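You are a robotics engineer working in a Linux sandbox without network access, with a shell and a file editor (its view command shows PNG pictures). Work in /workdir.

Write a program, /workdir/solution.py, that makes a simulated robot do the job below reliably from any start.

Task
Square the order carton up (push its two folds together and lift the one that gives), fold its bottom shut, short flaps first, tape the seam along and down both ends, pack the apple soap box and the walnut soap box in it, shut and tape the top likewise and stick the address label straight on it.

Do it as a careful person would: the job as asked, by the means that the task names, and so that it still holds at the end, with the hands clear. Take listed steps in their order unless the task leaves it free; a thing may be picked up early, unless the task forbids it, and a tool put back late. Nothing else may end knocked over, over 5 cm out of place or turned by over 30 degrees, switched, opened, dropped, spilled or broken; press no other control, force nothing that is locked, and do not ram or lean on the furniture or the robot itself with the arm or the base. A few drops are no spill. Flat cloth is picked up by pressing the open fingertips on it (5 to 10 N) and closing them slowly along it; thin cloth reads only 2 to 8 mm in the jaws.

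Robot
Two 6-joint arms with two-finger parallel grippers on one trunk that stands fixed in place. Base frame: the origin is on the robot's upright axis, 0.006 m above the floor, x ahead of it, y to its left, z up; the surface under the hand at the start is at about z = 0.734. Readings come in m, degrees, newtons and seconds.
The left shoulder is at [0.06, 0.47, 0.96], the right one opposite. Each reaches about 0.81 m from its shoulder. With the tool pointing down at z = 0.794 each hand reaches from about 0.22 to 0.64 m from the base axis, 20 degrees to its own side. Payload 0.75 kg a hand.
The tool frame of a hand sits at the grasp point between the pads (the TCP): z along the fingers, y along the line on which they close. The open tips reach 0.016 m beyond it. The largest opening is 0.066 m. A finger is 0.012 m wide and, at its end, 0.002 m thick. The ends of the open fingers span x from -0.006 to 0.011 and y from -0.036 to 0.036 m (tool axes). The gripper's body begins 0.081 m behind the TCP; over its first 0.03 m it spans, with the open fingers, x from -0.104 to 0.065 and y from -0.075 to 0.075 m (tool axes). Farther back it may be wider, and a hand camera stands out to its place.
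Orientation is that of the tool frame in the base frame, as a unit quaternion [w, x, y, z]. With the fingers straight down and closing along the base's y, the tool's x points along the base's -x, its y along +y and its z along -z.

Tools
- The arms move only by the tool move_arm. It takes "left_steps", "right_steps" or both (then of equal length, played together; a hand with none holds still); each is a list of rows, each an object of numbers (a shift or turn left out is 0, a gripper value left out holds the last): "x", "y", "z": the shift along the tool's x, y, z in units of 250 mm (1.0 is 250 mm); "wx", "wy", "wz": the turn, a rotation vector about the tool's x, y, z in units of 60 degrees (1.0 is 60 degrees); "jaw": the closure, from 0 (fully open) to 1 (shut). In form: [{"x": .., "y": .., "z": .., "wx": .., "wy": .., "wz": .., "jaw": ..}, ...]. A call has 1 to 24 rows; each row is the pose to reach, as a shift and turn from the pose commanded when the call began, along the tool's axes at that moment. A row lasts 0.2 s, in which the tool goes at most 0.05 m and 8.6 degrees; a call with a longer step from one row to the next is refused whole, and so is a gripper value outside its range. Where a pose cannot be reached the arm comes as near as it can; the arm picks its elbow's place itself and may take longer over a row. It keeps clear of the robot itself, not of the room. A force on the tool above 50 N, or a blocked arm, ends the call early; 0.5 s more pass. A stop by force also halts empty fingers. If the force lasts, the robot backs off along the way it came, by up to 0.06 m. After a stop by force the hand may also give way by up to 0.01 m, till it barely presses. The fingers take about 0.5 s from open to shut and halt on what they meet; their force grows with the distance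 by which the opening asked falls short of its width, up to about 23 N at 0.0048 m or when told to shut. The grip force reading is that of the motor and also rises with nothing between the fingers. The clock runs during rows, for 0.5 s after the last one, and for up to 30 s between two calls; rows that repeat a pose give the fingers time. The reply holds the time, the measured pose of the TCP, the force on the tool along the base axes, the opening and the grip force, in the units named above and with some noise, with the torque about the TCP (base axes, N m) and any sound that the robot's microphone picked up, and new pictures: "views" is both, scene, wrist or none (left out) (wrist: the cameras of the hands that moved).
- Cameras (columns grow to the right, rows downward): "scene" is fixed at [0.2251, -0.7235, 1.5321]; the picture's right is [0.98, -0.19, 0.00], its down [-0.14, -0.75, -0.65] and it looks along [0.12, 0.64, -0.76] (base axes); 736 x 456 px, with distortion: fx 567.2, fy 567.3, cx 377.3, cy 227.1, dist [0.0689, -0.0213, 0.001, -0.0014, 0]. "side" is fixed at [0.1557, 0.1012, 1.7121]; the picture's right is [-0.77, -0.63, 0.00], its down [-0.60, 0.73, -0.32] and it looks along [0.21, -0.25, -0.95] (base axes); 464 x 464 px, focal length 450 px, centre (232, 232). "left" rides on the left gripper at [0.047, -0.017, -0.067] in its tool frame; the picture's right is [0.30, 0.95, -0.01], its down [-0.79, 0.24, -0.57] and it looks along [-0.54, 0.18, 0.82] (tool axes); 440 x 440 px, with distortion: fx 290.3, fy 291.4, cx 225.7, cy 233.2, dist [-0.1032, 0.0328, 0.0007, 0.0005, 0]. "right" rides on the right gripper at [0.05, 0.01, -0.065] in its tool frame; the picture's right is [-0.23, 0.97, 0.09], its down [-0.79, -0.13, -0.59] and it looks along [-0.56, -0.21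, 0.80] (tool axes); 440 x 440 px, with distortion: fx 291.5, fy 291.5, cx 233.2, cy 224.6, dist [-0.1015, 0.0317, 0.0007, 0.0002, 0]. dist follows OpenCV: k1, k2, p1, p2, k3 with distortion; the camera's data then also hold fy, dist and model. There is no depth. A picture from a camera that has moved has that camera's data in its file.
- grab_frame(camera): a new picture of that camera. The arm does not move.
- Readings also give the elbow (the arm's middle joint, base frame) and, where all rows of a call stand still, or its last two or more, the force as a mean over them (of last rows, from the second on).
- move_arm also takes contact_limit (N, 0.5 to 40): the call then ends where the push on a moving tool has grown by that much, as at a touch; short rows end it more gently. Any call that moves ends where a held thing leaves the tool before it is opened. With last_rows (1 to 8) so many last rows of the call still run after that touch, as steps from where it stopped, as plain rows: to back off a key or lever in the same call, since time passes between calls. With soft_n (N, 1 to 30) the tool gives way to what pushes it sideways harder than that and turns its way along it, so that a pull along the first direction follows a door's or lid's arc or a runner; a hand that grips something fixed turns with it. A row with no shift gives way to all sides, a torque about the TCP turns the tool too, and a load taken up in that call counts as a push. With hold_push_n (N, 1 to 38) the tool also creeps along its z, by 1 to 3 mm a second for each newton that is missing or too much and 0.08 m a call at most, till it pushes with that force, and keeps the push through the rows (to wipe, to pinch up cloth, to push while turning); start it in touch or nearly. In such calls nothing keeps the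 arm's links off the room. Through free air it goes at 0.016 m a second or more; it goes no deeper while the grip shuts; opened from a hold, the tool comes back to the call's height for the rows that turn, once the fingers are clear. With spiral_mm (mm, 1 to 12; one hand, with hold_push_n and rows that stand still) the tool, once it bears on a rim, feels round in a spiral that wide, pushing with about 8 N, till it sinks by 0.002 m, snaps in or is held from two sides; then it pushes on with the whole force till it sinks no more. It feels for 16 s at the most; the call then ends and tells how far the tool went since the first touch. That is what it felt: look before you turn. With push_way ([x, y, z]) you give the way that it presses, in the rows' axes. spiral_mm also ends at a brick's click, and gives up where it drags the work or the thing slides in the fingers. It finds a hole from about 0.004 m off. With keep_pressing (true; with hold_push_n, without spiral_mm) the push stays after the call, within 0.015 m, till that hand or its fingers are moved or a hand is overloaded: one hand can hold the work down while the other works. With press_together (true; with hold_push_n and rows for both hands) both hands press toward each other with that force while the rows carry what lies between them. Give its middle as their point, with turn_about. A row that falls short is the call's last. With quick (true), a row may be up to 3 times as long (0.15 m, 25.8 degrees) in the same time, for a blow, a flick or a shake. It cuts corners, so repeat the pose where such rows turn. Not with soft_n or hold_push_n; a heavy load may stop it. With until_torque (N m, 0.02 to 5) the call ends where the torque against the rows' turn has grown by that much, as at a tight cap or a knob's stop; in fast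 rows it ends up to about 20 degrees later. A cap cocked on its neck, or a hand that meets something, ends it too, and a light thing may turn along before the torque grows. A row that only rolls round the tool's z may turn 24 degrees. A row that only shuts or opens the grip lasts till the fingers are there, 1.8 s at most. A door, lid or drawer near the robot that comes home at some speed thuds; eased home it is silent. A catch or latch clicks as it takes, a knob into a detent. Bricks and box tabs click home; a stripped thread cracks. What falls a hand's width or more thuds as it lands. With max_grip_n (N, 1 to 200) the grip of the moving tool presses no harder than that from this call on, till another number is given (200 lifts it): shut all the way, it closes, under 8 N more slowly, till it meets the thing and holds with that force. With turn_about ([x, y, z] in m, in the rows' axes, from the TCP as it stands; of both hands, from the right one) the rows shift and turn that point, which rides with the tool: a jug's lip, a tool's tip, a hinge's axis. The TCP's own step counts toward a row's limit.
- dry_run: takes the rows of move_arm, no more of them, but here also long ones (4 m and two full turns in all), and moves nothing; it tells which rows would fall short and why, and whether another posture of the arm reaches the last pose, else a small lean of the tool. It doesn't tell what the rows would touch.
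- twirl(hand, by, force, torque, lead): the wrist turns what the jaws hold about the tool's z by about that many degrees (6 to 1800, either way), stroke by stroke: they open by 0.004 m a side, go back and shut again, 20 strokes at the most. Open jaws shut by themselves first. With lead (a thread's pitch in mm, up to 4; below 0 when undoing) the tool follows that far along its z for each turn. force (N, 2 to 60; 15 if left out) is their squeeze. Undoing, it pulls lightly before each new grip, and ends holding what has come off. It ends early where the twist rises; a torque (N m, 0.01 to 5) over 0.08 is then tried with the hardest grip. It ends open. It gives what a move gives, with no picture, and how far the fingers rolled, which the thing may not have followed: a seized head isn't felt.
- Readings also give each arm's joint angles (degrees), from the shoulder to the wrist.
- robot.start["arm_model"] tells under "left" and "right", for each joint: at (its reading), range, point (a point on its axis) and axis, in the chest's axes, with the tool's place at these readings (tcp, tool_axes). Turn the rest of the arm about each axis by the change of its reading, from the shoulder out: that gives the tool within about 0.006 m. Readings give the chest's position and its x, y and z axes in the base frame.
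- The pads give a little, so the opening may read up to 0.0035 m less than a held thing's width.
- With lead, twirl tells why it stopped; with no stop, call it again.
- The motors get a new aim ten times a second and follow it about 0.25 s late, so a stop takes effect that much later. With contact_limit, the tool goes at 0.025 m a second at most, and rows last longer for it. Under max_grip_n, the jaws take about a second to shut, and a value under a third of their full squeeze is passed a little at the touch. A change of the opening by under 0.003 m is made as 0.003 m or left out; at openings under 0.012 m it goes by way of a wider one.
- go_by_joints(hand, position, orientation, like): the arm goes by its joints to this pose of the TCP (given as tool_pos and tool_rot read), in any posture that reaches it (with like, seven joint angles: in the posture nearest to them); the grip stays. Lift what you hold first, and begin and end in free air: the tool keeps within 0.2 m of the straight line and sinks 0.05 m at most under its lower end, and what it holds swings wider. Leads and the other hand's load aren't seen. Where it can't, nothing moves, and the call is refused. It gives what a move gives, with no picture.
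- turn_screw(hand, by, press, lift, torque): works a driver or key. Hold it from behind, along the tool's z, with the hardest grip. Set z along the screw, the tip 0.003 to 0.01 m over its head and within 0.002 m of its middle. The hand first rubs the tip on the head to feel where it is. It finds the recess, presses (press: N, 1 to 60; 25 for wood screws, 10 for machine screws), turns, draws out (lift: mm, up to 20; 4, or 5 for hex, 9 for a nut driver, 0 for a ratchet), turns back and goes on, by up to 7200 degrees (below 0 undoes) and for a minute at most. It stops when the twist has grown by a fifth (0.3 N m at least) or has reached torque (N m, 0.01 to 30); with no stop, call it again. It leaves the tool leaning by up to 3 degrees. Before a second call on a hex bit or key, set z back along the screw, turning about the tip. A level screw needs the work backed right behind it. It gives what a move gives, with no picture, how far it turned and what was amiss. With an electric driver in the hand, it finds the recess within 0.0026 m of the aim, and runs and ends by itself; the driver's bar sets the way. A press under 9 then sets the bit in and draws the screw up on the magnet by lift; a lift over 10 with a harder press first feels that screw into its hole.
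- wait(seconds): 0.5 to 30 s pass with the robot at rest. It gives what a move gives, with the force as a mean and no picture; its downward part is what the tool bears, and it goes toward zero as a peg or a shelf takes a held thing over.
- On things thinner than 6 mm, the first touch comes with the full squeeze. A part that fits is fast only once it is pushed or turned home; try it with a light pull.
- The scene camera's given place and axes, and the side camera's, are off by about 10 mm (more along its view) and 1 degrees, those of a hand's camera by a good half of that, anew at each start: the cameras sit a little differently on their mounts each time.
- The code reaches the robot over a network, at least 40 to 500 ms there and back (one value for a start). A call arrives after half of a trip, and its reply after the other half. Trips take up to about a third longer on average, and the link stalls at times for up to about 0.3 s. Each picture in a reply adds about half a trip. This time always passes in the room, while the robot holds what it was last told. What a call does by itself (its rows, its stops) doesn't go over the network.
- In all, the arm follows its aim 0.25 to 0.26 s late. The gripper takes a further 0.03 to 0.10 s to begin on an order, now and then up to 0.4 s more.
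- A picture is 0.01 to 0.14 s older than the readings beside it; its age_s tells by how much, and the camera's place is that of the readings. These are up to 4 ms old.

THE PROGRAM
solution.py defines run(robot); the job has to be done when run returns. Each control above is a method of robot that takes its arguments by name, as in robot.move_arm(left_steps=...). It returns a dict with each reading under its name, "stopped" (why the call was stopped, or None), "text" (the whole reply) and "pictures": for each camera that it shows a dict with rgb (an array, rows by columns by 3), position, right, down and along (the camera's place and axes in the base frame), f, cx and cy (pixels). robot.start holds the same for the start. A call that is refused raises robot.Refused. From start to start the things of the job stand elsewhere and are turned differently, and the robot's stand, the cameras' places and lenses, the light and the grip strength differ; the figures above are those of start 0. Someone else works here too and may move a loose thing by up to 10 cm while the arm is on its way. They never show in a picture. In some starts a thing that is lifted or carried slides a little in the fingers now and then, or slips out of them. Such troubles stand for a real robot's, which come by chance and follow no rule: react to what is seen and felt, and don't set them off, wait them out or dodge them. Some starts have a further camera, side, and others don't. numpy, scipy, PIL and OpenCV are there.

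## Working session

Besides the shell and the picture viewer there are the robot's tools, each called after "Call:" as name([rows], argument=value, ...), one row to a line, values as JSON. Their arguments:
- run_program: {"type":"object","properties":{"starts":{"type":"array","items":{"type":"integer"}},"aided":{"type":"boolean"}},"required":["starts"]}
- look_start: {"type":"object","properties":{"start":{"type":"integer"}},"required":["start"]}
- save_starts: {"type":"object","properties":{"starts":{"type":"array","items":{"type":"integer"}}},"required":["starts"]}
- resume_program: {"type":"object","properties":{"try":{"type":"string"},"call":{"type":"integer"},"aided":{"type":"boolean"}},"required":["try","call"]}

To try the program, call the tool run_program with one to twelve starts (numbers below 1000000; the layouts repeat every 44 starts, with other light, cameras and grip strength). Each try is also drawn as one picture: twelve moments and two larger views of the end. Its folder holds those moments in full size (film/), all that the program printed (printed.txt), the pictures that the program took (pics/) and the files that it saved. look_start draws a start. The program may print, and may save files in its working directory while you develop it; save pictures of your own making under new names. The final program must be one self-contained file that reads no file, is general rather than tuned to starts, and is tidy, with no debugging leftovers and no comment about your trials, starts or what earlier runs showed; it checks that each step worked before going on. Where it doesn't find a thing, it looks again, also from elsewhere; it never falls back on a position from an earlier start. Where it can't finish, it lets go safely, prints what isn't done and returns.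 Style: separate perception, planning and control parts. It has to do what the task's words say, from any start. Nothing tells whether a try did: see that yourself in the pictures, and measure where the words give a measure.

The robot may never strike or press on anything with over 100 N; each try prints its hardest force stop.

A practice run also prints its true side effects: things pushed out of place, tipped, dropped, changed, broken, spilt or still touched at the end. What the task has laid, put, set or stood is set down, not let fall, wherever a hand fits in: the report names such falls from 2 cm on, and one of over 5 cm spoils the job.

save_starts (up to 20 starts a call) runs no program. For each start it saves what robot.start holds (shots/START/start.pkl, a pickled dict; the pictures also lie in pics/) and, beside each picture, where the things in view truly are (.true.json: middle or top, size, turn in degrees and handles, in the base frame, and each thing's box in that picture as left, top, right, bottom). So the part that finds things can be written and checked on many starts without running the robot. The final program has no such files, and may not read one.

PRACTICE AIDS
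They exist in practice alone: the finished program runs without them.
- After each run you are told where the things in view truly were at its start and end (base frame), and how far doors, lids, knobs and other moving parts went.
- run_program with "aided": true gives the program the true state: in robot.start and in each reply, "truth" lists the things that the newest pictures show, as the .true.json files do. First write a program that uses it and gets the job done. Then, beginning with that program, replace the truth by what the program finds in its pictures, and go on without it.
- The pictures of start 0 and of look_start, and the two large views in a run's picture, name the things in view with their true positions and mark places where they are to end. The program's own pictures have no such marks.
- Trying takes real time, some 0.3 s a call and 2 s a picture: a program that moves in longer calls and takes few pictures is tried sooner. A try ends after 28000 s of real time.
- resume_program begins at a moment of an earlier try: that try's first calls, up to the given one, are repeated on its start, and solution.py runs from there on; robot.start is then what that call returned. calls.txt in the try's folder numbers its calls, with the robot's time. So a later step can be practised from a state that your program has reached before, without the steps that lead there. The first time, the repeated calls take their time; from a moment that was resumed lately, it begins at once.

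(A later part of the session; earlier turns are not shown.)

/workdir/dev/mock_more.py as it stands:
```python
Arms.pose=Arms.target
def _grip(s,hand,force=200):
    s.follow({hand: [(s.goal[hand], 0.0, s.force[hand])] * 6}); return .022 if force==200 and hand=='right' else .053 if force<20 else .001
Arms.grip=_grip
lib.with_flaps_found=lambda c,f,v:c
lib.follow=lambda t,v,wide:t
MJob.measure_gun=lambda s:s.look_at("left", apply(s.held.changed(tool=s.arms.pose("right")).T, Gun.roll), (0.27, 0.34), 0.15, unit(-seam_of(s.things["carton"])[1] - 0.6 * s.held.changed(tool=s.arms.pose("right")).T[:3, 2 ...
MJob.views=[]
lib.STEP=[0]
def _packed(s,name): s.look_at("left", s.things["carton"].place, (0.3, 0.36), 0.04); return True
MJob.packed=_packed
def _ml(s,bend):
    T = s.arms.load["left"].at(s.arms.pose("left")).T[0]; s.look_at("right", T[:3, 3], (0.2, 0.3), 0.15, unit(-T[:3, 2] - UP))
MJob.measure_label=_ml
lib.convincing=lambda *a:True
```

```bash
cd /workdir && cat src/65_skills.py src/68_places.py
```

```text
# ======================================================================================
# Planning: the motions of the job
# ======================================================================================

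def tool_at(point, R, aside=0.0):
    """The tool's pose when the point lies at its fingertips, so far aside along its y."""
    return pose(point - R @ [0, aside, TIP], R)


def leaning(toward, degrees):
    """The direction of fingers that point down while the hand leans this way."""
    return -UP * cos(degrees) - toward * sin(degrees)


def backed(T, distance):
    return T @ pose(-distance * UP)


def moving(thing, hand, side, lean, goal, height, tilt=0, turn=0, along=0.0):
    """The fingers take a soap box, or the tape gun's handle, across its width, so far along from the usual place.

    The hand leans toward its shoulder; it may also tilt across, and stand turned against the thing, which then gives way.
    Phases: down to it; over to the goal; up again.
    """
    ahead, across = (axis * np.sign(axis @ (Arm(hand).shoulder - thing.place)) for axis in thing.T[:3, :2].T)
    spot = apply(thing.T, thing.hold) + along * ahead
    grasp, twisted = tool_at(spot, axes(leaning(ahead, lean) - across * sin(tilt), side * across)), about(spot, UP, turn)
    there, pull = goal.T @ inverse(thing.T) @ grasp, thing.drag * unit(goal.place - thing.place + 1e-9)
    cost = goal.cost + 0.005 * abs(lean) + 0.05 * (abs(tilt) + abs(turn)) + 15 * abs(along) + 15 * height
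    motion = Motion(hand, shifted(twisted @ grasp, 0.05 * UP), OPEN, thing.solids(), cost=cost)
    motion.breadth = thing.breadth
    motion.to(twisted @ grasp, work=thing.solids().at(twisted), step=0.012).then().by(height * UP, gap=0, force=pull, step=0.012, carry=True)
    motion.to(shifted(there, height * UP), step=0.008 if thing.drag else 0.02, carry=True).to(there, force=0, step=0.008, carry=True)
    return motion.then().by(0.05 * UP, gap=OPEN)


MOVING_GUN = dict(make=moving, hand=["right"], side=(1, -1), lean=(0, 15, 30), height=[0.002])
MOVING_SOAP_PLAINLY = dict(make=moving, hand=["left"], side=(1, -1), lean=(0, 20, 35), height=[0.02])
MOVING_SOAP = dict(MOVING_SOAP_PLAINLY, hand=HANDS, lean=(0, 20, 35, 50, -25), tilt=(0, 10, -10, -20), turn=(0, 15, -15), along=(0, 0.022, -0.022))


def nudging(thing, hand, way, far, lean, roll):
    """Two fingertips push a soap box or the flat carton along the table by one of its sides. Phases: down; push; off."""
    ahead = heading(thing.yaw + way)
    side = apply(thing.T, thing.hold) - (thing.size[way % 180 // 90] / 2 + 0.01 - 0.012 * sin(lean)) * ahead
    touch = tool_at(side + 0.007 * abs(sin(lean)) * UP, axes(leaning(-ahead, lean), roll * np.cross(ahead, UP)))
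    motion = Motion(hand, shifted(touch, 0.05 * UP - 0.01 * ahead), min(thing.size[1] - 0.024, OPEN), thing.solids(), cost=0.01 * abs(lean))
    motion.by(-0.05 * UP, step=0.012).then().to(touch).by(far * ahead, force=1.2 * ahead, step=0.008, carry=True)
    return motion.then().by(-0.01 * ahead, force=0).by(0.05 * UP)


NUDGING = dict(make=nudging, hand=HANDS, lean=(20, 0, 38, -20), roll=(1, -1))


def sliding(carton, along, lean, roll, goal):
    """A pad of each hand takes a fold of the flat carton, and they slide it to the goal. Phases: down; slide; off."""
    outward = np.outer([-1, 1], carton.T[:3, 0])
    folds = apply(carton.T, [(-LENGTH / 2, along, 0.003), (LENGTH / 2 + WIDTH, along, 0.005)])
    touch = [tool_at(fold, axes(leaning(out, degrees), side * out), side * OPEN / 2)
             for fold, out, degrees, side in zip(folds, outward, (lean, 15), (roll, -1))]
    motion = Motion(HANDS, shifted(touch, 0.008 * outward + 0.05 * UP), OPEN, carton.solids(), cost=4 * abs(along) + 0.01 * lean)
    motion.by(-0.05 * UP, step=0.01).then().to(touch, force=-5 * outward, rows=5)
    motion.to(goal.T @ inverse(carton.T) @ touch, step=0.008, turn=2, carry=True)
    return motion.then().by(0.008 * outward, force=0, rows=3).by(0.05 * UP)


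SLIDING_CHOICES = dict(along=(0, 0.04, -0.04, 0.1, -0.1), lean=(12, 28, 44), roll=(1, -1))
SQUARING_PUSH = np.array([(10, 16, 2), (20, 8, 2), (30, 5, 1), (60, 3, -0.5), (90, 3, -1.5)]).T  # at a corner angle: in and up (N)


def squaring(carton, along, lean, swing, roll, until, raised=0.0):
    """The left fingertips stop the one fold while the outer pad of the right hand pushes the other toward it and lifts it.

    A first, short stroke pushes on the cut edge of the upper wall, where the flat carton gives. The second takes both
    folds by the walls beside them and brings these upright; then the right hand's inner fingertip takes over on top,
    the left hand gives way, and the walls are pressed over, so that they spring back to about square.
    Phases: down beside the folds; push and lift a little; on to the end; off.
    """
    u, v = carton.T[:3, :2].T
    out, short, foot = rotation(UP, swing) @ -u, until <= 60, carton.place + along * v

    def fold(corner):
        return foot + (LENGTH / 2 + WIDTH * cos(corner)) * u + (CARD + WIDTH * sin(corner)) * UP

    def facing(corner):
        return cos(corner) * UP - sin(corner) * u

    def stop(corner, away=0 * UP):
        on = 0.001 * UP - 0.003 * u if short else CARD * (UP + facing(corner)) + 0.013 * facing(corner - 90)
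        return tool_at(foot - LENGTH / 2 * u + on + away, axes(leaning(out, max(lean, corner - 52)), roll * out))

    def pushing(corner, clear=0.0, above=0.0, hard=1.0):
        offset = (0.0011 + raised) * UP if short else (CARD * sin(corner) - 0.012 * min(cos(corner), 0.36)) * u - (0.012 + CARD * cos(corner)) * UP
        pad = tool_at(fold(corner) + offset + clear * u + above * UP, axes(leaning(u, 20), -u), -OPEN / 2)
        push, lift = (np.interp(corner, SQUARING_PUSH[0], row) for row in SQUARING_PUSH[1:])
        hold = push * u - UP * np.interp(corner, (30, 60), (4, 1)) if short else -facing(corner) * np.interp(corner, (30, 60, 90), (9, 5, 3.5))
        forces = np.array([hold, lift * UP - push * u]) * hard * (not clear)
        return dict(T=[stop(corner, above * UP - short * clear / 2 * u), pad], force=forces, work=carton.changed(corner=corner).solids())

    def pressing(corner, left, tilt=2, force=7):
        tip = tool_at(fold(corner) + 0.005 * UP - 0.059 * u, axes(leaning(u, tilt), -u), OPEN / 2)
        forces = [0 * UP, -force * (UP + u * np.interp(corner, (90, 135), (0.4, -0.4)))]
        return dict(T=[left, tip], force=forces, work=carton.changed(corner=corner).solids())

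    motion = Motion(HANDS, gap=(0, OPEN), **pushing(carton.corner, 0.012, 0.05), cost=10 * abs(along) + 0.02 * abs(lean - 30) + 0.015 * swing)
    motion.to(**pushing(carton.corner, 0.012), step=0.01).to(force=[-3 * UP, 0 * UP], rows=2).then()
    motion.to(**pushing(carton.corner), rows=10 if short else 5).to(rows=2)
    for corner in (5, 10, 20, 30, 40):
        motion.to(**pushing(max(corner, carton.corner)), step=0.005)
    motion.then()
    for corner in np.linspace(max(50, carton.corner), until, 2 if short else 5):
        motion.to(**pushing(corner), step=0.008)
    if short:
        return motion.then().to(**pushing(40, hard=0), step=0.008).to(**pushing(22, hard=0), step=0.008).to(**pushing(22, 0.012, 0.06))
    away = stop(0, 0.143 * UP - 0.066 * u)
    motion.to(**pressing(until, stop(until), 14), rows=4).to(**pressing(until, stop(until)), rows=3)
    motion.to(**pressing(until, stop(until, 0.004 * UP - 0.018 * u)), rows=3).to(**pressing(until, away), step=0.03)
    for corner in (100, 110, 120, 130, 137):
        motion.to(**pressing(corner, away), step=0.009)
    motion.then()
    for corner, force in ((120, 5), (105, 4), (92, 3), (80, 1)):
        motion.to(**pressing(corner, away, force=force), step=0.012)
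    return motion.by([0 * UP, 0.06 * UP], force=0)


SQUARING_CHOICES = dict(along=(0, -0.03, 0.03), lean=(30, 24, 45), swing=(0, 25), roll=(1, -1), until=[88])


# ======================================================================================
# Planning: where things are to be
# ======================================================================================

LOOSE = ("gun", *Soap.tints)
WORK_AREA = Boxes.spanning((0.2, 0.54, -0.27, 0.15, 0, 0.19), (0.2, 0.48, -0.38, 0.23, 0, 0.04))


def room_from(thing, zones):
    return min(thing.solids().clearance(zone, 0.07).min() for zone in zones)


def squaring_plan(planner, carton):
    """The motions that slide the flat carton to a good place, if need be, and square it up, given that the loose things
    are out of the way. Where one slide doesn't do, it is just a slide or a pull to a better place."""
    loose = ("carton", *LOOSE)
    needs = Boxes.spanning((-0.2, -0.11, -0.08, 0.03, 0, 0.1), (0.26, 0.35, -0.04, 0.04, 0, 0.15), (-0.13, 0.26, -0.13, 0.13, 0, 0.15))
    goals = [carton.moved(by, np.clip(-85 - carton.yaw, -20, 20)) for by in product(spread(0.15, 0.025), repeat=2) if np.hypot(*by) > 0.02]
    T, furniture = np.array([goal.T for goal in goals]), planner.furniture(loose)
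    costs = sum(weight * (0.02 - needs[k:k + 1].at(T).clearance(furniture, 0.02)) for k, weight in enumerate((15, 40, 60)))
    costs += 25 * np.maximum(np.linalg.norm((T @ [-LENGTH / 2, 0, 0, 1])[:, :2] - Arm("left").shoulder[:2], axis=1) - 0.6, 0)
    costs += [3 * apart(goal, carton) + 200 * max(0.07 - planner.on_table(goal.walls()[:, :3, 3]), 0) for goal in goals]
    plans, slides = [], []
    for goal in [carton] + [goals[k] for k in np.argsort(costs)[:30]]:
        motions = [] if goal is carton else [planner.best(alternatives(sliding, carton, goal=[goal], **SLIDING_CHOICES), loose)]
        if all(motions):
            slides += motions
            motions += [planner.best(alternatives(squaring, goal.moved(off * Y), **SQUARING_CHOICES), loose) for off in (-0.004, 0.012)]
        if all(motions):
            plans.append((motions[-2].cost + motions[-1].cost + 1.6 * len(motions), motions))
            if len(plans) == 3 or motions[-2].cost + motions[-1].cost < 6.4:
                break
    if plans:
        return min(plans, key=lambda plan: plan[0])[1]
    return slides[:1] or [planner.choose("get at the carton", planner.options("carton", carton, way=[270], far=[0.05], **NUDGING), loose)]


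def well_placed(planner, name, thing, zones, margin):
    """Is a loose thing clear of the zones and the work area, and can it be taken from there when it is needed?"""
    area = WORK_AREA.at(pose([thing.table * UP]))
    taking = planner.options(name, thing, **(dict(TAKING_GUN, lean=[42]) if name == "gun" else TAKING_SOAP))
    return room_from(thing, (area, *zones)) > margin and bool(planner.keeping_clear(area[:1]).best(taking, (name, "carton", *HANDS), margin))


def free_places(planner, name):
    """Places on the table for a loose thing, the nearest first."""
    thing, furniture = planner.things[name], planner.furniture([name])
    if name == "gun":
        places = [thing.moved(by, turn) for *by, turn in product(spread(0.12, 0.02), np.arange(-0.16, 0.03, 0.02), spread(30, 15))]
    else:
        places = [thing.changed(x=x, y=y, yaw=thing.yaw + turn)
                  for x, y, turn in product(np.arange(0.28, 0.58, 0.04), np.arange(0.07, 0.4, 0.04), spread(90, 45))]
    for place in sorted(places, key=partial(apart, thing)):
        if room_from(place, [furniture]) > 0.025 and planner.on_table(apply(place.T, place.hold)) > 0.055:
            yield place.changed(cost=2 * apart(thing, place))


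def close_to(thing):
    places = [thing.moved(by, turn) for *by, turn in product(spread(0.015, 0.015), spread(0.015, 0.015), spread(10, 10))]
    return [place.changed(cost=30 * apart(thing, place)) for place in places]


def moving_plan(planner, name, goals):
    """A motion that brings a loose thing to one of the goals, if there is one. The tape gun stays on the table."""
    thing, goals, skill = planner.things[name], list(goals), MOVING_GUN if name == "gun" else MOVING_SOAP
    for hand in skill["hand"]:
        grasps = planner.feasible(planner.options(name, thing, **dict(skill, hand=[hand], goal=[thing])), (name, *HANDS))
        for grasp in sorted(grasps, key=lambda grasp: grasp.cost)[:6]:
            choices = dict(only(grasp.choice), goal=goals, height=skill["height"] + [0.045, 0.09] * (name != "gun"))
            motion = planner.best(alternatives(moving, thing, **choices), (name, *HANDS))
            if motion:
                return motion
    return None


def tidying_plans(planner, zones):
    """Gives names of loose things that are not well placed, with motions, or None, that would help: first those that
    bring them to a good place, then those that bring or push them to where the left hand has room to take them."""
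    def in_the_open(soap):
        grasps = planner.options(name, soap, goal=[soap], **MOVING_SOAP_PLAINLY)
        return planner.on_table(soap.place) > 0.05 and planner.best(grasps, (name, *HANDS), 0.012)

    astray = [name for name, thing in planner.things.items() if name in LOOSE and not well_placed(planner, name, thing, zones, 0.01)]
    soaps = {name: planner.things[name] for name in astray if name != "gun"}
    for name in sorted(astray, key=lambda name: -planner.things[name].y):
        good = (place for place in free_places(planner, name) if well_placed(planner, name, place, zones, 0.024))
        yield name, moving_plan(planner, name, islice(good, 0, 48, 3))
    for name, soap in soaps.items():
        nearer = (place for place in free_places(planner, name) if (place.place - soap.place) @ heading(140) > 0.05)
        yield name, moving_plan(planner, name, islice(filter(in_the_open, nearer), 16))
    for (name, soap), far, way in product(soaps.items(), (0.03, 0.05, 0.08), (0, 90, 180, 270)):
        if in_the_open(soap.moved(far * heading(soap.yaw + way))):
            yield name, planner.best(planner.options(name, soap, way=[way], far=[far], **NUDGING), (name, *HANDS))


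def flipped(carton):
    return Carton(carton.x, carton.y, carton.yaw, carton.table).changed(below=90.0, corner=180 - carton.corner)


def flipping_in_place(carton, **how):
    return handling(carton, goal=flipped(carton), **how)


class Station:
    """A place for the carton at which certain motions can be done. It lies round about x, y and the seam's azimuth."""

    def __init__(self, x, y, azimuth, *skills):
        self.usual, self.skills = np.array([x, y, azimuth]), skills

    def cost(self, planner, carton, skills=None):
        total = 0.0
        for skill in skills or self.skills:
            motion = planner.best(planner.options("carton", carton, **skill), ("carton", *HANDS))
            if not motion:
                return np.inf
            total += motion.cost
        return total

    def find(self, planner, carton, after, way):
        """The best place to which the carton can be brought this way; after is its shape from then on."""
        offsets = np.array(list(product(spread(0.1, 0.025), spread(0.075, 0.025), spread(16, 8))))
        goals = [after.changed(x=x, y=y, yaw=yaw) for x, y, yaw in self.usual + offsets]
        furniture, costs, found = planner.furniture(["carton"]), np.linalg.norm(offsets / (0.06, 0.04, 14), axis=1), []
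        for k, goal in enumerate(goals):
            room, inside = goal.solids().clearance(furniture, 0.05), planner.on_table(goal.walls()[:, :3, 3])
            aside = np.cross(unit(seam_of(goal)[1] + seam_of(carton)[1]), goal.place - carton.place) @ UP * (after is carton)
            costs[k] += np.inf if room < 0.012 or inside < -0.025 else 30 * (0.05 - room) + 60 * max(0.025 - inside, 0) + 30 * abs(aside)
        for k in np.argsort(costs)[:45]:
            if len(found) < 3 and costs[k] < np.inf:
                cost = self.cost(planner, goals[k])
                cost += cost < np.inf and self.cost(planner, carton, [dict(way, goal=[goals[k]])])
                D("  station", goals[k].place[:2], goals[k].yaw, costs[k], cost if cost < np.inf else WHYST(self, planner, carton, goals[k], way))  #D
                found += [(costs[k] + 0.5 * cost, k)] * int(cost < np.inf)
        if not found:
            raise Trouble("no place to work on the carton")
        return goals[min(found)[1]]


FOLDING_STATION = Station(0.39, -0.05, 112, FOLDING[SHORT])
TAPING_STATION = Station(0.42, -0.095, 138, dict(TAPING, held=[HeldGun(49)], first=[90], last=[28]), HOLDING_ASTRIDE, HOLDING_ASIDE)
SHUTTING_STATION = Station(*TAPING_STATION.usual, *TAPING_STATION.skills, FOLDING[LONG])
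FLIPPING_STATION = Station(0.39, -0.055, 100, dict(LIFTING, make=flipping_in_place, turn=(180, -180)))
PACKING_STATION = Station(0.37, -0.02, 108, *(dict(PACKING, hand=["left"], slot=[slot]) for slot in (-1, 1)))
```

```bash
cd /workdir && cat src/66_skills2.py src/70_control.py
```

```text
def wall_for(hand, carton, walls):
    """Of two opposite walls, the one on this hand's side."""
    return max(walls, key=lambda wall: carton.walls()[wall, 1, 1] * Arm(hand).sign)


def handling(carton, styles, goal, turn=0, height=0.0):
    """The open fingertips squeeze the end walls and bring the carton to the goal: along the table, or else lifted to a
    height and turned over about the line between them.

    A hand's style is the slant of the line through its two fingertips, and its tilt about that line at the start and
    at the end; tilted by more than some 15 degrees, fingertips still push, but don't grip.
    Phases: squeeze; lift; turn; set down; off.
    """
    slack = 0.0
    if isinstance(carton, LyingCarton):  # the squeeze brings leaning walls upright
        slack, carton = 0.8 * WIDTH * abs(cos(carton.corner)), carton.changed(corner=90)
    middle, place, axis, solids, grips = carton.middle[:3, 3], goal.middle[:3, 3], seam_of(carton)[1], carton.solids(), []
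    wanted = (0.1 + goal.table - np.array([middle[2], place[2]])).clip(0, (0.018, 0.012) if turn else (0.027, 0))
    raised = wanted @ [UP, UP @ rotation(axis, turn)]  # off the middle of the wall, where the hand would be too near the table
    for hand, (slant, *tilts) in styles.items():
        wall = shifted(carton.walls()[wall_for(hand, carton, SHORT)], raised)
        grips.append((wall @ pose(-0.004 * Y, spin(1, np.radians(slant)) @ axes(Y, X)), tilts))
    swivel = azimuth(seam_of(goal)[1]) - azimuth(axis)

    def key(part, above=0.0, clear=0.0, high=0.0):
        turned_over = about(middle, UP, part * swivel) @ about(middle, axis, part * turn)
        lift = carton.table + max(above - solids.at(turned_over).corners()[..., 2].min(), high - middle[2])
        moved, T = shifted(turned_over, part * (place - middle) * [1, 1, 0] + lift * UP), []
        for grip, tilts in grips:
            tilt = np.interp(part, (0, 1), tilts)
            T.append(moved @ backed(backed(grip, clear + 0.007 * abs(sin(tilt))) @ pose(R=spin(1, np.radians(tilt))), TIP))
        return dict(T=T, force=[(moved @ grip)[:3, 2] * (0 if clear else 12 if turn else 9) for grip, _ in grips], work=solids.at(moved))

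    cost = goal.cost + height + sum((first ** 2 + last ** 2) / 3000 + 0.3 * abs(sin(slant)) for slant, first, last in styles.values())
    motion = Motion(styles, gap=0.056 if turn else OPEN, **key(0, clear=0.025 + slack), cost=cost)
    motion.to(**key(0, clear=0.003), step=0.01).to(**key(0), rows=6).to(rows=2).then()
    above = 0.025 * bool(turn)
    motion.to(**key(0, above), step=0.005).then()
    for part in np.linspace(0, 1, abs(turn) // 20 + 3):
        motion.to(**key(part, above, high=height), step=0.01, turn=4 if turn else 2.5)
    motion.then().to(**key(1, above), step=0.01).to(**key(1, 0.001), step=0.004).then()
    return motion.to(**key(1, clear=0.002), rows=6).to(**key(1, clear=0.025), step=0.012)


LIFTING = dict(make=handling, styles=list(product((0, 40, 140, 180, 220, 320), (-9, 9), (-9, 9))), height=(0.15, 0.21))
PUSHING = dict(make=handling, styles=[(slant, way * first, way * last) for slant, way in product((0, 30, 150, 180, 210, 330), (1, -1))
                                      for first, last in product((12, 33, 52), repeat=2)])


def folding(carton, styles, flaps):
    """Each hand lays its outer pad on one of two opposite flaps, and they fold them in together.

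    The short flaps are pressed far into the carton, so that they spring back to level. A hand's style is its roll,
    its lean outward and along the crease, and its place along the crease. Phases: down; fold; ease off.
    """
    short = flaps == SHORT
    hinges = {hand: carton.hinges()[wall_for(hand, carton, flaps)] for hand in styles}
    gap = 0.034

    def key(angle, hard=1.0, clear=0.0, above=0.0):
        T, forces = [], []
        for hand, (roll, lean, sideways, along) in styles.items():
            crease, inward, _, hinge = hinges[hand][:3].T
            crease = crease * np.sign(crease @ Y) * -Arm(hand).sign
            bend = max(angle, min(carton.flaps[wall_for(hand, carton, flaps)], 85))
            push = cos(bend) * inward - sin(bend) * UP
            lever = np.interp(bend, (100, 140), (0.05, 0.037)) if short else 0.052
            spot = hinge + along * crease + lever * (cos(bend) * UP + sin(bend) * inward) - (0.003 + clear) * push + above * UP
            R = rotation(np.cross(UP, crease), sideways) @ axes(leaning(-inward, np.interp(bend, (100, 140), (lean, 2))), roll * inward)
            T.append(tool_at(spot, R, -roll * gap / 2))
            forces.append(hard * (0.2 if short else 0.33) / lever * (push - crease * cos(bend) * along / (WIDTH / 2 - 0.7 * lever * sin(bend))))
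        return dict(T=T, force=forces, gap=gap, work=carton.folded(flaps, max(angle, min(*carton.flaps[list(flaps)], 85))).solids())

    cost = sum(0.01 * (lean + abs(sideways)) + 15 * along for _, lean, sideways, along in styles.values())
    motion = Motion(styles, **key(0, 0, 0.012, 0.05), cost=cost)
    motion.to(**key(0, 0, 0.012), step=0.012).then().to(**key(0, 0), rows=3).to(**key(10), rows=5)
    for angle in range(20, 101 if short else 91, 10):
        motion.to(**key(angle), rows=2)
    if short:
        gap = 0.016
        for angle in (110, 125, 140, 152):
            motion.to(**key(angle), rows=3)
    motion.then()
    for angle, hard in ((135, 0.6), (115, 0.3), (90, 0)) if short else ((70, 0.4), (52, 0)):
        motion.to(**key(angle, hard), rows=3)
    return motion.by(0.06 * UP)


FOLDING = {SHORT: dict(make=folding, flaps=[SHORT], styles=list(product((1, -1), (20, 28), (0, -8, 8), [0]))),
           LONG: dict(make=folding, flaps=[LONG], styles=list(product((1, -1), (15, 30, 42), (0, 15, 30), (0.025, 0.045))))}


def seam_of(carton):
    """The middle of the shut carton's top, and the way along its seam to the left."""
    return carton.middle[:3, 3] + (HEIGHT + CARD) / 2 * UP, carton.T[:3, 0] * np.sign(carton.T[1, 0])


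def holding(carton, along, aside, lean, swing, roll):
    """The left fingertips press the carton's top down: astride the seam, or aside from it. Phases: on; off."""
    top, ahead = seam_of(carton)
    out = rotation(UP, -swing) @ ahead
    touch = tool_at(top + along * ahead + aside * np.cross(ahead, UP) + 0.007 * UP, axes(leaning(out, lean), roll * np.cross(out, UP)))
    motion = Motion("left", shifted(touch, (0.03 if aside else 0.075) * UP), 0.034 if aside else OPEN, carton.folded().solids(), cost=0.005 * lean)
    for angle in () if aside else (48, 60, 75):
        motion.to(shifted(touch, 0.058 * cos(angle) * UP), 2 * (WIDTH / 2 - 0.058 * sin(angle)), -10 * UP * (angle > 50), step=0.008, rows=3)
    motion.to(touch, 0.034, step=0.008).to(force=-(10 if aside else 13) * UP, rows=4).then()
    return motion.to(force=0, rows=3).by(0.04 * UP, step=0.012)


HOLDING_ASTRIDE = dict(make=holding, along=[0.065], aside=[0], lean=(25, 37), swing=[0], roll=(1, -1))
HOLDING_ASIDE = dict(make=holding, along=(0, 0.03, 0.06), aside=[0.06], lean=(30, 40), swing=(70, 90, 110), roll=(1, -1))


def taking_gun(gun, lean, turn):
    """The jaws may stand turned a little against the handle, which then gives way. Phases: down to the handle; up."""
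    grasp = gun.T @ HeldGun(lean).grip
    grasp = about(grasp[:3, 3], UP, turn) @ grasp
    motion = Motion("right", shifted(grasp, 0.07 * UP), OPEN, gun.solids()[:3], cost=0.2 * abs(lean - 42) + 0.05 * abs(turn))
    return motion.to(grasp, gap=0.05, step=0.012).then().by(0.1 * UP, gap=0, step=0.008, carry=True)


def laying_gun(gun, lean):
    """Phases: down onto the table; up without it."""
    held = HeldGun(lean)
    grasp = gun.T @ held.grip
    motion = Motion("right", shifted(grasp, 0.07 * UP), 0, cost=gun.cost + 0.2 * abs(lean - 42))
    motion.load["right"] = held.solids().grown(-0.008)
    return motion.to(shifted(grasp, 0.015 * UP), step=0.012).to(grasp, step=0.004).then().by(0.07 * UP, gap=0.05, step=0.012)


def taping(carton, held, first, last, pull=1.2):
    """The roller starts on one end wall, goes up it, along the seam and down the other end wall, where the tape is cut.

    The handle's slope (from level and ahead) goes from first to last; pull is the force that unwinds the tape. The arm
    is so soft that the roller would leap over the edges, were it not eased off there.
    Phases: onto the wall; up it; along a part of the seam; to its end and over the edge; down; cut; off.
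    """
    (top, ahead), end, grip, solids = seam_of(carton), LENGTH / 2 + CARD, held.grip, carton.folded().solids()
    depth = 0.045 if carton.below else 0.052  # the top's tape stops short of the bottom's

    def key(along, down, facing, slope, press=0.0, drag=pull, clear=0.0):
        def direction(degrees):
            return cos(degrees) * ahead + sin(degrees) * UP

        R = axes(np.cross(UP, ahead), direction(slope + 90))
        gun = pose(top + along * ahead - down * UP + (0.0125 + clear) * direction(facing) - R @ Gun.roller, R)
        return dict(T=gun @ grip, force=drag * direction(facing - 90) - press * direction(facing), work=solids)

    motion = Motion("right", gap=0, **key(-end, depth, 180, first, 0, 0, 0.03), cost=0.1 * (abs(first - 90) + abs(last - 28)))
    motion.load["right"] = held.solids()
    motion.to(**key(-end, depth, 180, first, 0, 0), step=0.008).to(**key(-end, depth, 180, first, 4, 0), rows=5).to(rows=2).then()
    motion.to(**key(-end, 0.012, 180, first, 4), step=0.006).to(**key(-end, 0.003, 180, first, 1.5), rows=5)
    motion.to(**key(-end, 0, 135, first, 0.7), rows=5).then().to(**key(-end, 0, 90, first, 3), rows=4)
    motion.to(**key(0.012 - end, 0, 90, first, 6), rows=4).to(**key(-0.02, 0, 90, 85, 6), step=0.008).then()
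    for part in np.arange(1, 9) / 8:
        motion.to(**key(-0.02 + part * (end + 0.005), 0, 90, 85 + part * (last - 85), 5.5 - part), rows=3)
    motion.to(**key(end, 0, 90, last, 2), rows=5).to(**key(end, 0, 45, last, 1), rows=4).then()
    motion.to(**key(end, 0.003, 0, last, 0.5), rows=5).to(**key(end, 0.012, 0, last, 2), rows=4)
    motion.to(**key(end, 0.022, 0, last, 4.5), rows=4).to(**key(end, depth, 0, last, 4.5), step=0.006).then()
    for slope in (35, 42, 49, 56):
        motion.to(**key(end, depth, 0, slope, 4.5, 0), turn=2)
    return motion.then().to(**key(end, depth, 0, 56, 0, 0, 0.022), step=0.005).by(0.06 * UP)


TAKING_GUN = dict(make=taking_gun, lean=(42, 35), turn=(0, 7, -7))
TAPING = dict(make=taping, first=(90, 84), last=(28, 34))
PACKING_GRIP = pose((-0.024, 0, 0.027), axes(leaning(X, 12), -Y))  # high and near one end, so that the hand has room in the carton
PACKING_LOAD = Soap(0, 0, 0, 0).solids().at(inverse(PACKING_GRIP))


def taking_soap(soap, hand, end):
    """Phases: down to the soap; up."""
    grasp = soap.moved((0, 0), end).T @ PACKING_GRIP
    motion = Motion(hand, shifted(grasp, 0.05 * UP), OPEN, soap.solids())
    return motion.to(grasp, step=0.012).then().by(0.05 * UP, gap=0, step=0.01, carry=True)


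def packing(carton, hand, slot, side, tilt, entry):
    """The hand leans across the carton and sets the soap down beside its middle. Phases: down; out."""
    ahead = seam_of(carton)[1]
    across = np.cross(UP, ahead)

    def key(tilt, above):
        T = pose(R=rotation(across, tilt) @ axes(leaning(side * across, 30), side * np.cross(across, UP)))
        soap = PACKING_LOAD.at(T)
        low = np.r_[soap.T[0, :2, 3], soap.corners()[..., 2].min()]
        return shifted(T, carton.place + 0.031 * slot * ahead - 0.021 * side * across + (1.3 * CARD + above) * UP - low)

    way = [key(entry * -Arm(hand).sign, HEIGHT + FLAP + 0.015), key(-tilt * slot, 0.085), key(-tilt * slot, 0)]
    motion = Motion(hand, way[0], 0, cost=0.04 * tilt + 0.005 * entry)
    motion.load[hand] = PACKING_LOAD.grown(-0.01)
    motion.to(way[1], step=0.012, turn=4).to(way[2], step=0.007).then()
    return motion.to(way[1], OPEN, step=0.01).to(way[0], step=0.015)


TAKING_SOAP = dict(make=taking_soap, hand=["left"], end=(0, 180))
PACKING = dict(make=packing, side=(1, -1), tilt=(6, 14), entry=(0, 15, 30))


PINCH = 0.014  # how much of the label's length is between the fingers
SAG = 12  # by how many degrees it hangs down from them


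def label_grip(swing, roll):
    """The tool's pose on the label, in a frame at the pinched end whose y runs along the label and whose z is its face."""
    return tool_at((0.03 * sin(swing), PINCH - 0.004 * abs(sin(swing)), 0), axes(heading(90 + swing), roll * UP))


def taking_label(feeder, hand, bend, swing, roll):
    """The fingers come round the label's free end, which they bend up as they shut. Phases: in; up."""
    front = pose((0, Feeder.label_front, Feeder.top + 0.001))
    pinch = feeder.T @ about(apply(front, (PINCH + 0.002) * Y), X, -bend) @ front @ label_grip(swing, roll)
    motion = Motion(hand, shifted(pinch, -0.025 * feeder.T[:3, 1]), 0.04, feeder.solids()[:1], cost=0.03 * bend + 0.01 * abs(swing))
    motion.to(pinch, step=0.006).then().by(0.03 * UP + 0.006 * feeder.T[:3, 1], gap=0, step=0.005)
    return motion.by(0.035 * UP + 0.018 * feeder.T[:3, 1], step=0.005).by(0.05 * UP, step=0.008)


def laying_label(carton, hand, grip, way, bend):
    """The label's free end comes down first, and the rest is lowered after it. Phases: down; fingers off."""
    top, ahead = seam_of(carton)

    def key(height):
        span = np.sqrt(Label.length ** 2 - min(1.1 * height, Label.length * sin(bend + SAG)) ** 2)
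        return pose(top - way * ahead * (span - Label.length / 2) + height * UP, axes(UP, way * ahead) @ rotation(X, -bend)) @ grip

    motion = Motion(hand, key(0.125), 0, carton.solids(), cost=0.02 * abs(bend - 40))
    for height in (0.085, 0.07, 0.055, 0.04, 0.028):
        motion.to(key(height), step=0.005)
    motion.then().by(0.004 * UP, gap=0.016, rows=4)
    return motion.to(backed(motion.keys[-1].T[0], 0.04), step=0.005).by(0.04 * UP)


def pressing(carton, hand, spots, lean, toward, roll):
    """The fingertips dab the top to either side of the seam, at spots (along it, apart). Phases: all but lifting off; off."""
    top, ahead = seam_of(carton)
    R = axes(leaning(toward * ahead, lean), roll * np.cross(ahead, UP))
    motion = Motion(hand, tool_at(top + spots[0][0] * ahead + 0.05 * UP, R), spots[0][1], carton.solids(), cost=0.03 * abs(lean - 22))
    for k, (along, gap) in enumerate(spots):
        motion.to(tool_at(top + along * ahead + 0.012 * UP, R), gap, step=0.012).by(-0.01 * UP, rows=2).to(force=-7 * UP, rows=3).to(rows=2)
        if k == len(spots) - 1:
            motion.then()
        motion.by(0.008 * UP, force=0, rows=3)
    return motion.by(0.04 * UP)


TAKING_LABEL = dict(make=taking_label, hand=["left"], bend=(20, 27, 35, 50), swing=(-75, -50, -25, 0, 25), roll=(1, -1))
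LAYING_LABEL = dict(make=laying_label, hand=["left"], way=(1, -1), bend=(30, 40, 50))
PRESSING = dict(make=pressing, lean=(5, 22, 32), toward=(1, -1), roll=(1, -1))


# ======================================================================================
# Control
# ======================================================================================

ROW_NAMES, ROW_UNITS = ("x", "y", "z", "wx", "wy", "wz"), np.repeat([0.25, np.pi / 3], 3)


class Slipped(Trouble):
    """What a hand held has left it."""


class Arms:
    """Moves the arms along planned paths, making up for the friction and softness of their joints."""

    def __init__(self, robot, models):
        self.robot, self.reading, self.models = robot, robot.start, models
        self.aim = {hand: self.read_pose(hand) for hand in HANDS}  # the pose last commanded
        self.goal = {hand: self.joints(hand) for hand in HANDS}  # the posture that it should bring about
        self.gap = dict.fromkeys(HANDS, OPEN)
        self.force = dict.fromkeys(HANDS, np.zeros(3))
        self.load = dict.fromkeys(HANDS, Boxes())  # what is carried, in the tool's frame, from its heavy middle to its working end
        self.weight = dict.fromkeys(HANDS, 0.0)
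        self.sense = dict.fromkeys(HANDS, np.zeros(6))  # which way each joint last moved
        self.trim = dict.fromkeys(HANDS, np.zeros((2, 6)))  # the lag beyond the model's, for either sense
        self.heard = ""

    def read_pose(self, hand):
        return pose(self.reading[hand + "_tool_pos"], Rotation.from_quat(np.roll(self.reading[hand + "_tool_rot"], -1)).as_matrix())

    def joints(self, hand):
        return np.radians(np.delete(self.reading[hand + "_joint angles"], 2))

    def opening(self, hand):
        return self.reading[hand + "_finger_gap"]

    def give(self, hand, q, force):
        """How far the joints give when the hand bears its load and pushes with this force."""
        if not len(self.load[hand].half):
            return self.models[hand].give(q, force)
        middle, end = self.load[hand].T[[0, -1], :3, 3]
        return self.models[hand].give(q, self.weight[hand] * UP, middle) + self.models[hand].give(q, force, end)

    def posture(self, hand):
        """The joint readings, less what the joints give unseen under load."""
        return self.joints(hand) - FLEX * self.give(hand, self.joints(hand), self.force[hand])

    def pose(self, hand):
        """Where the tool truly is."""
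        return self.models[hand].forward(self.posture(hand))

    def target(self, hand):
        """Where the tool is meant to be."""
        return self.models[hand].forward(self.goal[hand])

    def spread(self):
        """How much farther apart the hands are than they are meant to be."""
        return np.subtract(*(np.linalg.norm((T("left") - T("right"))[:3, 3]) for T in (self.pose, self.target)))

    def boxes(self, hand):
        return self.models[hand].boxes(self.joints(hand), self.opening(hand), load=self.load[hand])

    def free(self, hand):
        return not len(self.load[hand].half) and not self.force[hand].any()

    def restate(self, hand):
        """Command the aim outright, so that the rows that follow count from a known pose."""
        T = self.aim[hand]
        try:
            self.reading = self.robot.go_by_joints(hand=hand, position=T[:3, 3].tolist(), like=list(self.reading[hand + "_joint angles"]),
                                                   orientation=np.roll(Rotation.from_matrix(T[:3, :3]).as_quat(), 1).tolist())
        except self.robot.Refused:
            pass

    def command(self, hand, q, force, sense):
        """The pose to command so that the arm takes the posture q while the fingertips push with the force."""
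        model = self.models[hand]
        trim = (self.trim[hand] * (1 + np.outer([-1, 1], sense))).sum(0) / 2
        q = np.clip(q + (1 + FLEX) * self.give(hand, q, force) - model.lag(q, sense) - trim, *(LIMITS + [0.01, -0.01]).T)
        return Arm(hand).forward(np.maximum(q, [-9, -9, 0.36, -9, -9, -9]))

    def follow(self, tracks, **options):
        """Play a track of (posture, opening, force) for each of the given hands."""
        hands, rows = list(tracks), []
        last = [(self.aim[hand], self.goal[hand], self.sense[hand]) for hand in hands]
        for states in zip(*tracks.values()):
            senses = [np.clip(sense + (q - goal) / 0.003, -1, 1) for (q, _, _), (_, goal, sense) in zip(states, last)]
            aims = np.array([self.command(hand, q, force, sense) for hand, (q, _, force), sense in zip(hands, states, senses)])
            rows.append((aims, states, senses))
            last = [(aim, q, sense) for aim, (q, _, _), sense in zip(aims, states, senses)]
        while rows:
            before = [np.array([self.aim[hand] for hand in hands])] + [row[0] for row in rows]
            rows = [(aims, *row[1:]) for start, row in zip(before, rows) for aims in steps(start, row[0], 0.049, 8.5)]
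            rows = rows[self.send(hands, rows[:24], **options):]

    def send(self, hands, rows, **call):
        """One call of move_arm; gives how many of the rows were played."""
        for k, hand in enumerate(hands):
            moves = twist(inverse(self.aim[hand]) @ np.array([aims[k] for aims, _, _ in rows])) / ROW_UNITS
            call[hand + "_steps"] = [dict(zip(ROW_NAMES, move), jaw=float(np.clip(1 - states[k][1] / OPEN, 0, 1)))
                                     for move, (_, states, _) in zip(moves.tolist(), rows)]
        self.reading = self.robot.move_arm(**call)
        self.heard += str(self.reading.get("heard"))
        stopped, where = self.reading["stopped"], re.search(r"stopped in row (\d+)", self.reading["text"])
        played = min(max(int(where.group(1)), 1), len(rows)) if stopped and where else len(rows)
        for hand, aim, state, sense in zip(hands, *rows[played - 1]):
            self.aim[hand], self.sense[hand] = self.read_pose(hand) if stopped else aim, sense
            self.goal[hand], self.gap[hand], self.force[hand] = state
        if stopped and ("left the tool" not in stopped or any(len(self.load[hand].half) for hand in hands)):
            for hand in hands:
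                self.goal[hand], self.force[hand] = self.joints(hand), np.zeros(3)
            raise (Slipped if "left the tool" in stopped else Trouble)(stopped)
        return played - bool(stopped)

    def travel(self, hand, path, gap, speed=1.0):
        """Go along a path in joint space, starting and ending softly."""
        T = Arm(hand).forward(path)
        work = np.maximum(effort(T[:-1], T[1:], 0.044, 7.7), np.degrees(abs(np.diff(path, axis=0))).max(1) / 12) / speed
        count = int(work.sum()) + 3
        pace = np.minimum(np.minimum(np.arange(count) + 1, count - np.arange(count)), 3)
        marks = np.cumsum(pace) / pace.sum() * work.sum()
        rows = np.transpose([np.interp(marks, np.r_[0, np.cumsum(work)], joint) for joint in path.T])
        self.trim[hand] = self.trim[hand] * (count < 5)
        self.follow({hand: [(q, gap if 2 * k >= count - 3 else self.gap[hand], np.zeros(3)) for k, q in enumerate(rows)]})

    def play(self, motion, *phases, back=False):
        """Play a motion, or some phases of it, from where the hands are."""
        tracks = {hand: [] for hand in motion.hands}
        T, force, gap = (np.array([now(hand) for hand in motion.hands]) for now in (self.target, self.force.get, self.gap.get))
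        for key in motion.keys[::-1 if back else 1]:
            if key.phase in phases or not phases:
                way = steps(T, key.T, key.step, key.turn, key.rows)
                for part, poses in zip(np.arange(1, len(way) + 1) / len(way), way):
                    for hand, at, push, opening in zip(motion.hands, poses, force + part * (key.force - force), gap + part * (key.gap - gap)):
                        model = self.models[hand]
                        q = model.backward(at, (self.goal[hand] + model.offsets)[4] < 0)
                        if headroom(q) < -3:
                            raise Trouble(f"the {hand} arm doesn't reach")
                        tracks[hand].append((q, opening, push))
                T, force, gap = key.T, key.force, key.gap
        self.follow(tracks)

    def here(self, hands, **how):
        """A motion that begins where the hands are."""
        hands = (hands,) if isinstance(hands, str) else hands
        return Motion(hands, *([now(hand) for hand in hands] for now in (self.target, self.gap.get)), force=[self.force[hand] for hand in hands], **how)

    def true_up(self, hands, tolerance=0.0012):
        """In free air: correct the command till the joints read as they should."""
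        for _ in range(3):
            astray = [hand for hand in hands if effort(self.pose(hand), self.target(hand), tolerance, 1) > 1]
            for hand in astray:
                off, sense = self.posture(hand) - self.goal[hand], self.sense[hand]
                self.trim[hand] = self.trim[hand] + off * np.clip(1 + 0.6 * np.outer([-1, 1], sense), 0, 1)
                self.sense[hand] = np.where(abs(off) > 0.002, -np.sign(off), sense)
            if astray:
                self.follow({hand: [(self.goal[hand], self.gap[hand], self.force[hand])] for hand in astray})

    def start(self, motion):
        """From close by, come exactly to where a motion begins."""
        self.play(Motion(motion.hands, motion.keys[0].T, motion.keys[0].gap))
        self.true_up(motion.hands)

    def grip(self, hand, force=200):
        """Shut the fingers; gives the opening at which they halt."""
        self.follow({hand: [(self.goal[hand], 0.0, self.force[hand])] * 6}, max_grip_n=force)
        return self.opening(hand)

    def carry(self, hand, load, weight):
        self.load[hand], self.weight[hand] = load, weight

    def release(self, hand, gap=OPEN):
        self.load[hand] = Boxes()
        self.follow({hand: [(self.goal[hand], gap, self.force[hand])] * 3}, max_grip_n=200)

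    def wait(self, seconds):
        self.reading = self.robot.wait(seconds=seconds)
```

```bash
cd /workdir && cat src/80_job.py src/90_run.py; cat build.sh; cat dev/mock.py
```

```text
# ======================================================================================
# The job
# ======================================================================================

TABLE_GUESS = 0.737
SEARCHES = {  # where on the table to search: the thing at the middle of that area, its half size, turns and step
    "carton": (LyingCarton(0.39, -0.13, -90, TABLE_GUESS), (0.22, 0.3), (42, 3.5), 0.012),
    "leaflet": (Leaflet(0.75, -0.15, -90, TABLE_GUESS), (0.2, 0.4), (40, 4), 0.012),
    "feeder": (Feeder(0.5, 0.15, -90, TABLE_GUESS), (0.27, 0.4), (64, 8), 0.009),
    "gun": (Gun(0.46, -0.55, 10, TABLE_GUESS), (0.22, 0.22), (77, 7), 0.009),
    **{name: (Soap(0.45, 0.1, 0, TABLE_GUESS).changed(tint=tint), (0.3, 0.45), (84, 12), 0.007) for name, tint in Soap.tints.items()}}


class Worker:
    """Looking and reaching, as all steps of the job use them."""

    def __init__(self, robot):
        self.robot, self.things, self.views = robot, {}, []
        self.calibration = Calibration(robot.start["pictures"])
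        self.fixed = [name for name in self.calibration.cameras if name not in HANDS]
        self.arms = Arms(robot, self.calibration.arms)
        self.planner = Planner(self.arms, self.things)
        self.mounts = {hand: inverse(self.arms.read_pose(hand)) @ self.view(hand, robot.start).given for hand in HANDS}

    def view(self, camera, reply=None, margin=0.008):
        picture = (reply or self.robot.grab_frame(camera=camera))["pictures"][camera]
        joints, gaps = ({hand: read(hand) for hand in HANDS} for read in (self.arms.joints, self.arms.opening))
        return self.calibration.prepare(View(camera, picture, joints, gaps), margin)

    def look(self, *hands, margin=0.008):
        return [self.view(camera, margin=margin) for camera in (*self.fixed, *hands)]

    def go(self, hand, q, gap=None):
        gap = self.arms.gap[hand] if gap is None else gap
        if abs(q - self.arms.goal[hand]).max() > 0.002 or gap != self.arms.gap[hand]:
            path = self.planner.route(hand, q, max(gap, self.arms.gap[hand]))
            self.arms.travel(hand, path, gap, 0.6 if len(self.arms.load[hand].half) else 1.0)

    def approach(self, motion):
        """Bring the hands to where a motion begins, the one whose place is free first."""
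        moves = list(zip(motion.hands, (q[0] for q in motion.q), motion.keys[0].gap))
        moves.sort(key=lambda move: -self.arms.models[move[0]].boxes(*move[1:]).clearance(self.arms.boxes(OTHER[move[0]])))
        for move in moves:
            self.go(*move)

    def park(self, *hands):
        for hand in hands:
            q = np.radians([-25 if hand == "right" else 0, -62, 150, 0, 55, 0])
            if abs(q - self.arms.goal[hand]).max() > 0.01:
                self.go(hand, q)
                self.arms.restate(hand)

    def look_at(self, hand, target, distances=(0.25, 0.4), slant=0.4, way=-UP):
        poses = self.planner.viewpoints(hand, self.mounts[hand], target, distances, slant, 250, way)
        self.approach(self.planner.choose("look there", poses, margin=0.03))
        return self.view(hand)

    def search(self, name, views):
        thing, half, turns, step = SEARCHES[name]
        table = self.things["carton"].table if self.things else TABLE_GUESS
        return locate(turned(thing.changed(table=table), *turns), views, half, step, 5)

    def track(self, name, *hands, **expected):
        """Find a thing where it is expected, else round about, else from other places. Gives it as it is now."""
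        thing = self.things[name] = self.things[name].changed(**expected)
        views = self.look(*hands)
        for attempt in range(5):
            found = follow(thing, views, wide=attempt > 0)
            CMP(name, found, views)  #D
            if convincing(found, views):
                self.things[name], self.views = found, views
                return found
            if attempt:
                free = [hand for hand in HANDS if self.arms.free(hand)]
                if not free:
                    break
                hand = min(free, key=lambda hand: np.linalg.norm(Arm(hand).shoulder - thing.place))
                self.park(*set(free) - {hand})
                views = [self.look_at(hand, thing.solids().corners().mean((0, 1)), (0.3, 0.45))] + self.look()
        raise Trouble(f"the {name} is not to be seen")

    def reach(self, purpose, name, make, without=None, **choices):
        """Choose a motion on a thing and go to its start. Look again from there, and follow the thing if it has moved."""
        for _ in range(4):
            before = self.things[name]
            motion = self.planner.choose(purpose, self.planner.options(name, before, make, **choices), [name] if without is None else without)
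            D(purpose, {k: v for k, v in motion.choice.items() if np.isscalar(v) or k == 'styles'}, motion.cost)  #D
            self.approach(motion)
            if apart(before, self.track(name, *filter(self.arms.free, motion.hands))) < 0.01:
                motion = next(alternatives(make, self.things[name], **only(motion.choice)))
                self.arms.start(motion)
                return motion
        raise Trouble(f"the {name} doesn't stay where it is")

    def calibration_views(self, hand, carton, count=7):
        """Pictures of the flat carton from postures that differ as much as they can."""
        postures = np.zeros((0, 6))
        for farthest, slant in ((0.45, 0.6), (0.55, 0.8), (0.62, 0.9), (0.7, 0.9)):
            if len(postures) < 30:
                poses = self.planner.viewpoints(hand, self.mounts[hand], carton.middle[:3, 3], (farthest - 0.17, farthest), slant, 400)
                q = np.reshape([motion.q[0][0] for motion in self.planner.feasible(poses, margin=0.05)], (-1, 6))
                postures = np.vstack([postures, q[(headroom(q) > 10) & (abs(q[:, 3]) < 1.7) & (abs(q[:, 4]) > 0.25)]])
        chosen = [postures[0]]
        for _ in range(count):
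            chosen.append(postures[np.linalg.norm((postures[:, None] - chosen) * [2, 2, 2, 1, 1.5, 0.6], axis=2).min(1).argmax()])
        views = []
        for q in sorted(chosen[1:], key=lambda q: q[5]):
            self.go(hand, q)
            views.append(self.view(hand, margin=0.025))
        self.park(hand)
        return views

    def calibrate(self):
        """Find the errors of the arms' and cameras' readings, and the table's height, from the flat carton."""
        first = self.search("carton", [self.view(self.fixed[0], self.robot.start, 0.025)])
        self.things.update(carton=first, unexplored=Unexplored(0, 0, 0, TABLE_GUESS))
        for hand in HANDS:
            self.arms.restate(hand)
        self.park(*HANDS)
        for enough in (0.72, 0.62, 0.5):
            views = self.look(margin=0.025)
            finds = [refine(first, views[:1])] + [self.search("carton", [view]) for view in views]
            carton = max(finds, key=lambda find: max(evidence(find, [view]) for view in views) * resemblance(find, views))
            for hand in HANDS:
                views += self.calibration_views(hand, carton)
            carton = self.calibration.begin(carton, views, self.mounts)
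            CMP("carton", carton, views)  #D
            if all(agreement(carton, [view for view in views if view.name == hand])[0] > enough for hand in HANDS):
                self.things["carton"] = carton
                return views
            self.calibration.adopt(0 * self.calibration.x)
            first = carton
        raise Trouble("the flat carton is not to be found")

    def survey(self):
        """Find all the things and the table's edge, and refine the calibration on them."""
        earlier = self.calibrate()
        views, missing, table = self.look(), list(SEARCHES)[1:], self.things["carton"].table
        for scatter in (0, 0.1, 0.1):
            for hand, spots in (("left", ((0.42, 0.28), (0.42, 0.05))), ("right", ((0.46, -0.53),))):
                spots = self.planner.random.uniform(-scatter, scatter, 2) + spots
                views += [self.look_at(hand, np.array([x, y, table]), (0.4, 0.48), 0.25) for x, y in spots]
                self.park(hand)
            for name in list(missing):
                thing = self.search(name, views)
                CMP(name, thing, views)  #D
                if convincing(thing, views):
                    self.things[name] = thing
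                    missing.remove(name)
            if not missing:
                break
        if set(missing) - {"leaflet"}:
            raise Trouble("not to be found: " + ", ".join(missing))
        del self.things["unexplored"]
        things = self.calibration.improve(list(self.things.values()), earlier + views, (3, 2, 1.5, 1))
        self.things.update(zip(list(self.things), things))
        self.planner.table_edge = table_edge(things, earlier + views)
        D("edge", self.planner.table_edge[:2, [0, 3]].ravel())  #D


def run(robot):
    job = Job(robot)
    for k, (words, step) in enumerate(job.steps()):
        try:
            step()
        except (Trouble, robot.Refused) as trouble:
            job.let_go()
            print(f"Gave up ({trouble}). Not done:", "; ".join(words for words, _ in job.steps()[k:]))
            return
    print("The carton is packed, taped and labelled.")
#!/bin/bash
# build.sh final | build.sh [LAST step count] [RESUME ck path] [experiment file]
cd /workdir
if [ "$1" = final ]; then cat src/*.py | grep -v '#D$' > solution.py; else
cat src/*.py dev/harness.py dev/why.py > solution.py
echo "LAST = ${1:-99}; RESUME = '/workdir/${2}'" >> solution.py
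[ -n "$3" ] && cat "$3" >> solution.py
[ -n "$2" ] && python -c "
import pickle,sys
exec(open('/workdir/solution.py').read()); n,k,j=pickle.load(open(RESUME,'rb')); print('resume at call',n,'step',k,'clock',j.arms.reading['clock'])"
fi
python -m py_compile solution.py && wc -l solution.py
from mockbot import *
from multiprocessing import Pool
import traceback,lib
LL=pickle.load(open('/workdir/dev/layouts.pkl','rb'))
class MJob(Job):
    def look(s,*h,**k): return []
    def view(s,c,*a,**k): return Job.view(s,c,*a,**k) if a else None
    def track(s,name,*h,**e): s.things[name]=s.things[name].changed(**e); return s.things[name]
    def survey(s):
        for n in SEARCHES: s.things[n]=SEARCHES[n][0].changed(**dict(zip(('x','y','yaw','table'),LL[s.s][n])))
        s.planner.table_edge=pose((min(t.solids().corners()[...,0].min() for t in s.things.values())-.01,0,0)); s.park(*HANDS)
exec(open('/workdir/dev/mock_more.py').read())
def one(a):
    s,first,last=a; L=[]; t0=time.time(); lib.D=lambda *x:L.append(' '.join(str(list(y.values()) if isinstance(y,dict) else np.round(y,2) if isinstance(y,(float,list,np.ndarray)) else y) for y in x))
    if first:
        try: j=pickle.load(open(f'/tmp/mock_{s}_{first}.pkl','rb'))
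        except FileNotFoundError: return f'{s} no state'
    else: j=MJob(Bot(s)); j.s=s
    try:
        for k,(w,step) in list(enumerate(j.steps()))[first:last]:
            import os
            if os.path.exists(f'/tmp/mock_{s}_{k+1}.pkl'): os.remove(f'/tmp/mock_{s}_{k+1}.pkl')
            step(); pickle.dump(j,open(f'/tmp/mock_{s}_{k+1}.pkl','wb'))
    except Trouble as e: L.append('TROUBLE %d '%k+str(e)); pickle.dump(j,open(f'/tmp/fail_{s}.pkl','wb'))
    except Exception: L.append(traceback.format_exc())
    if os.environ.get('G'): L=[l for l in L if re.search(os.environ['G']+'|TROUBLE|Trace',l)]
    return f'{s:2d} {j.robot.d["clock"]:.0f}s cpu{time.time()-t0:.0f} '+' | '.join(L).replace("'","").replace('np.float64','')
if __name__=='__main__':
    import os; first,last=map(int,sys.argv[1:3])
    for r in Pool(2).imap(one,[(s,first,last) for s in (list(map(int,sys.argv[3:])) or range(40))]): print(r)
```

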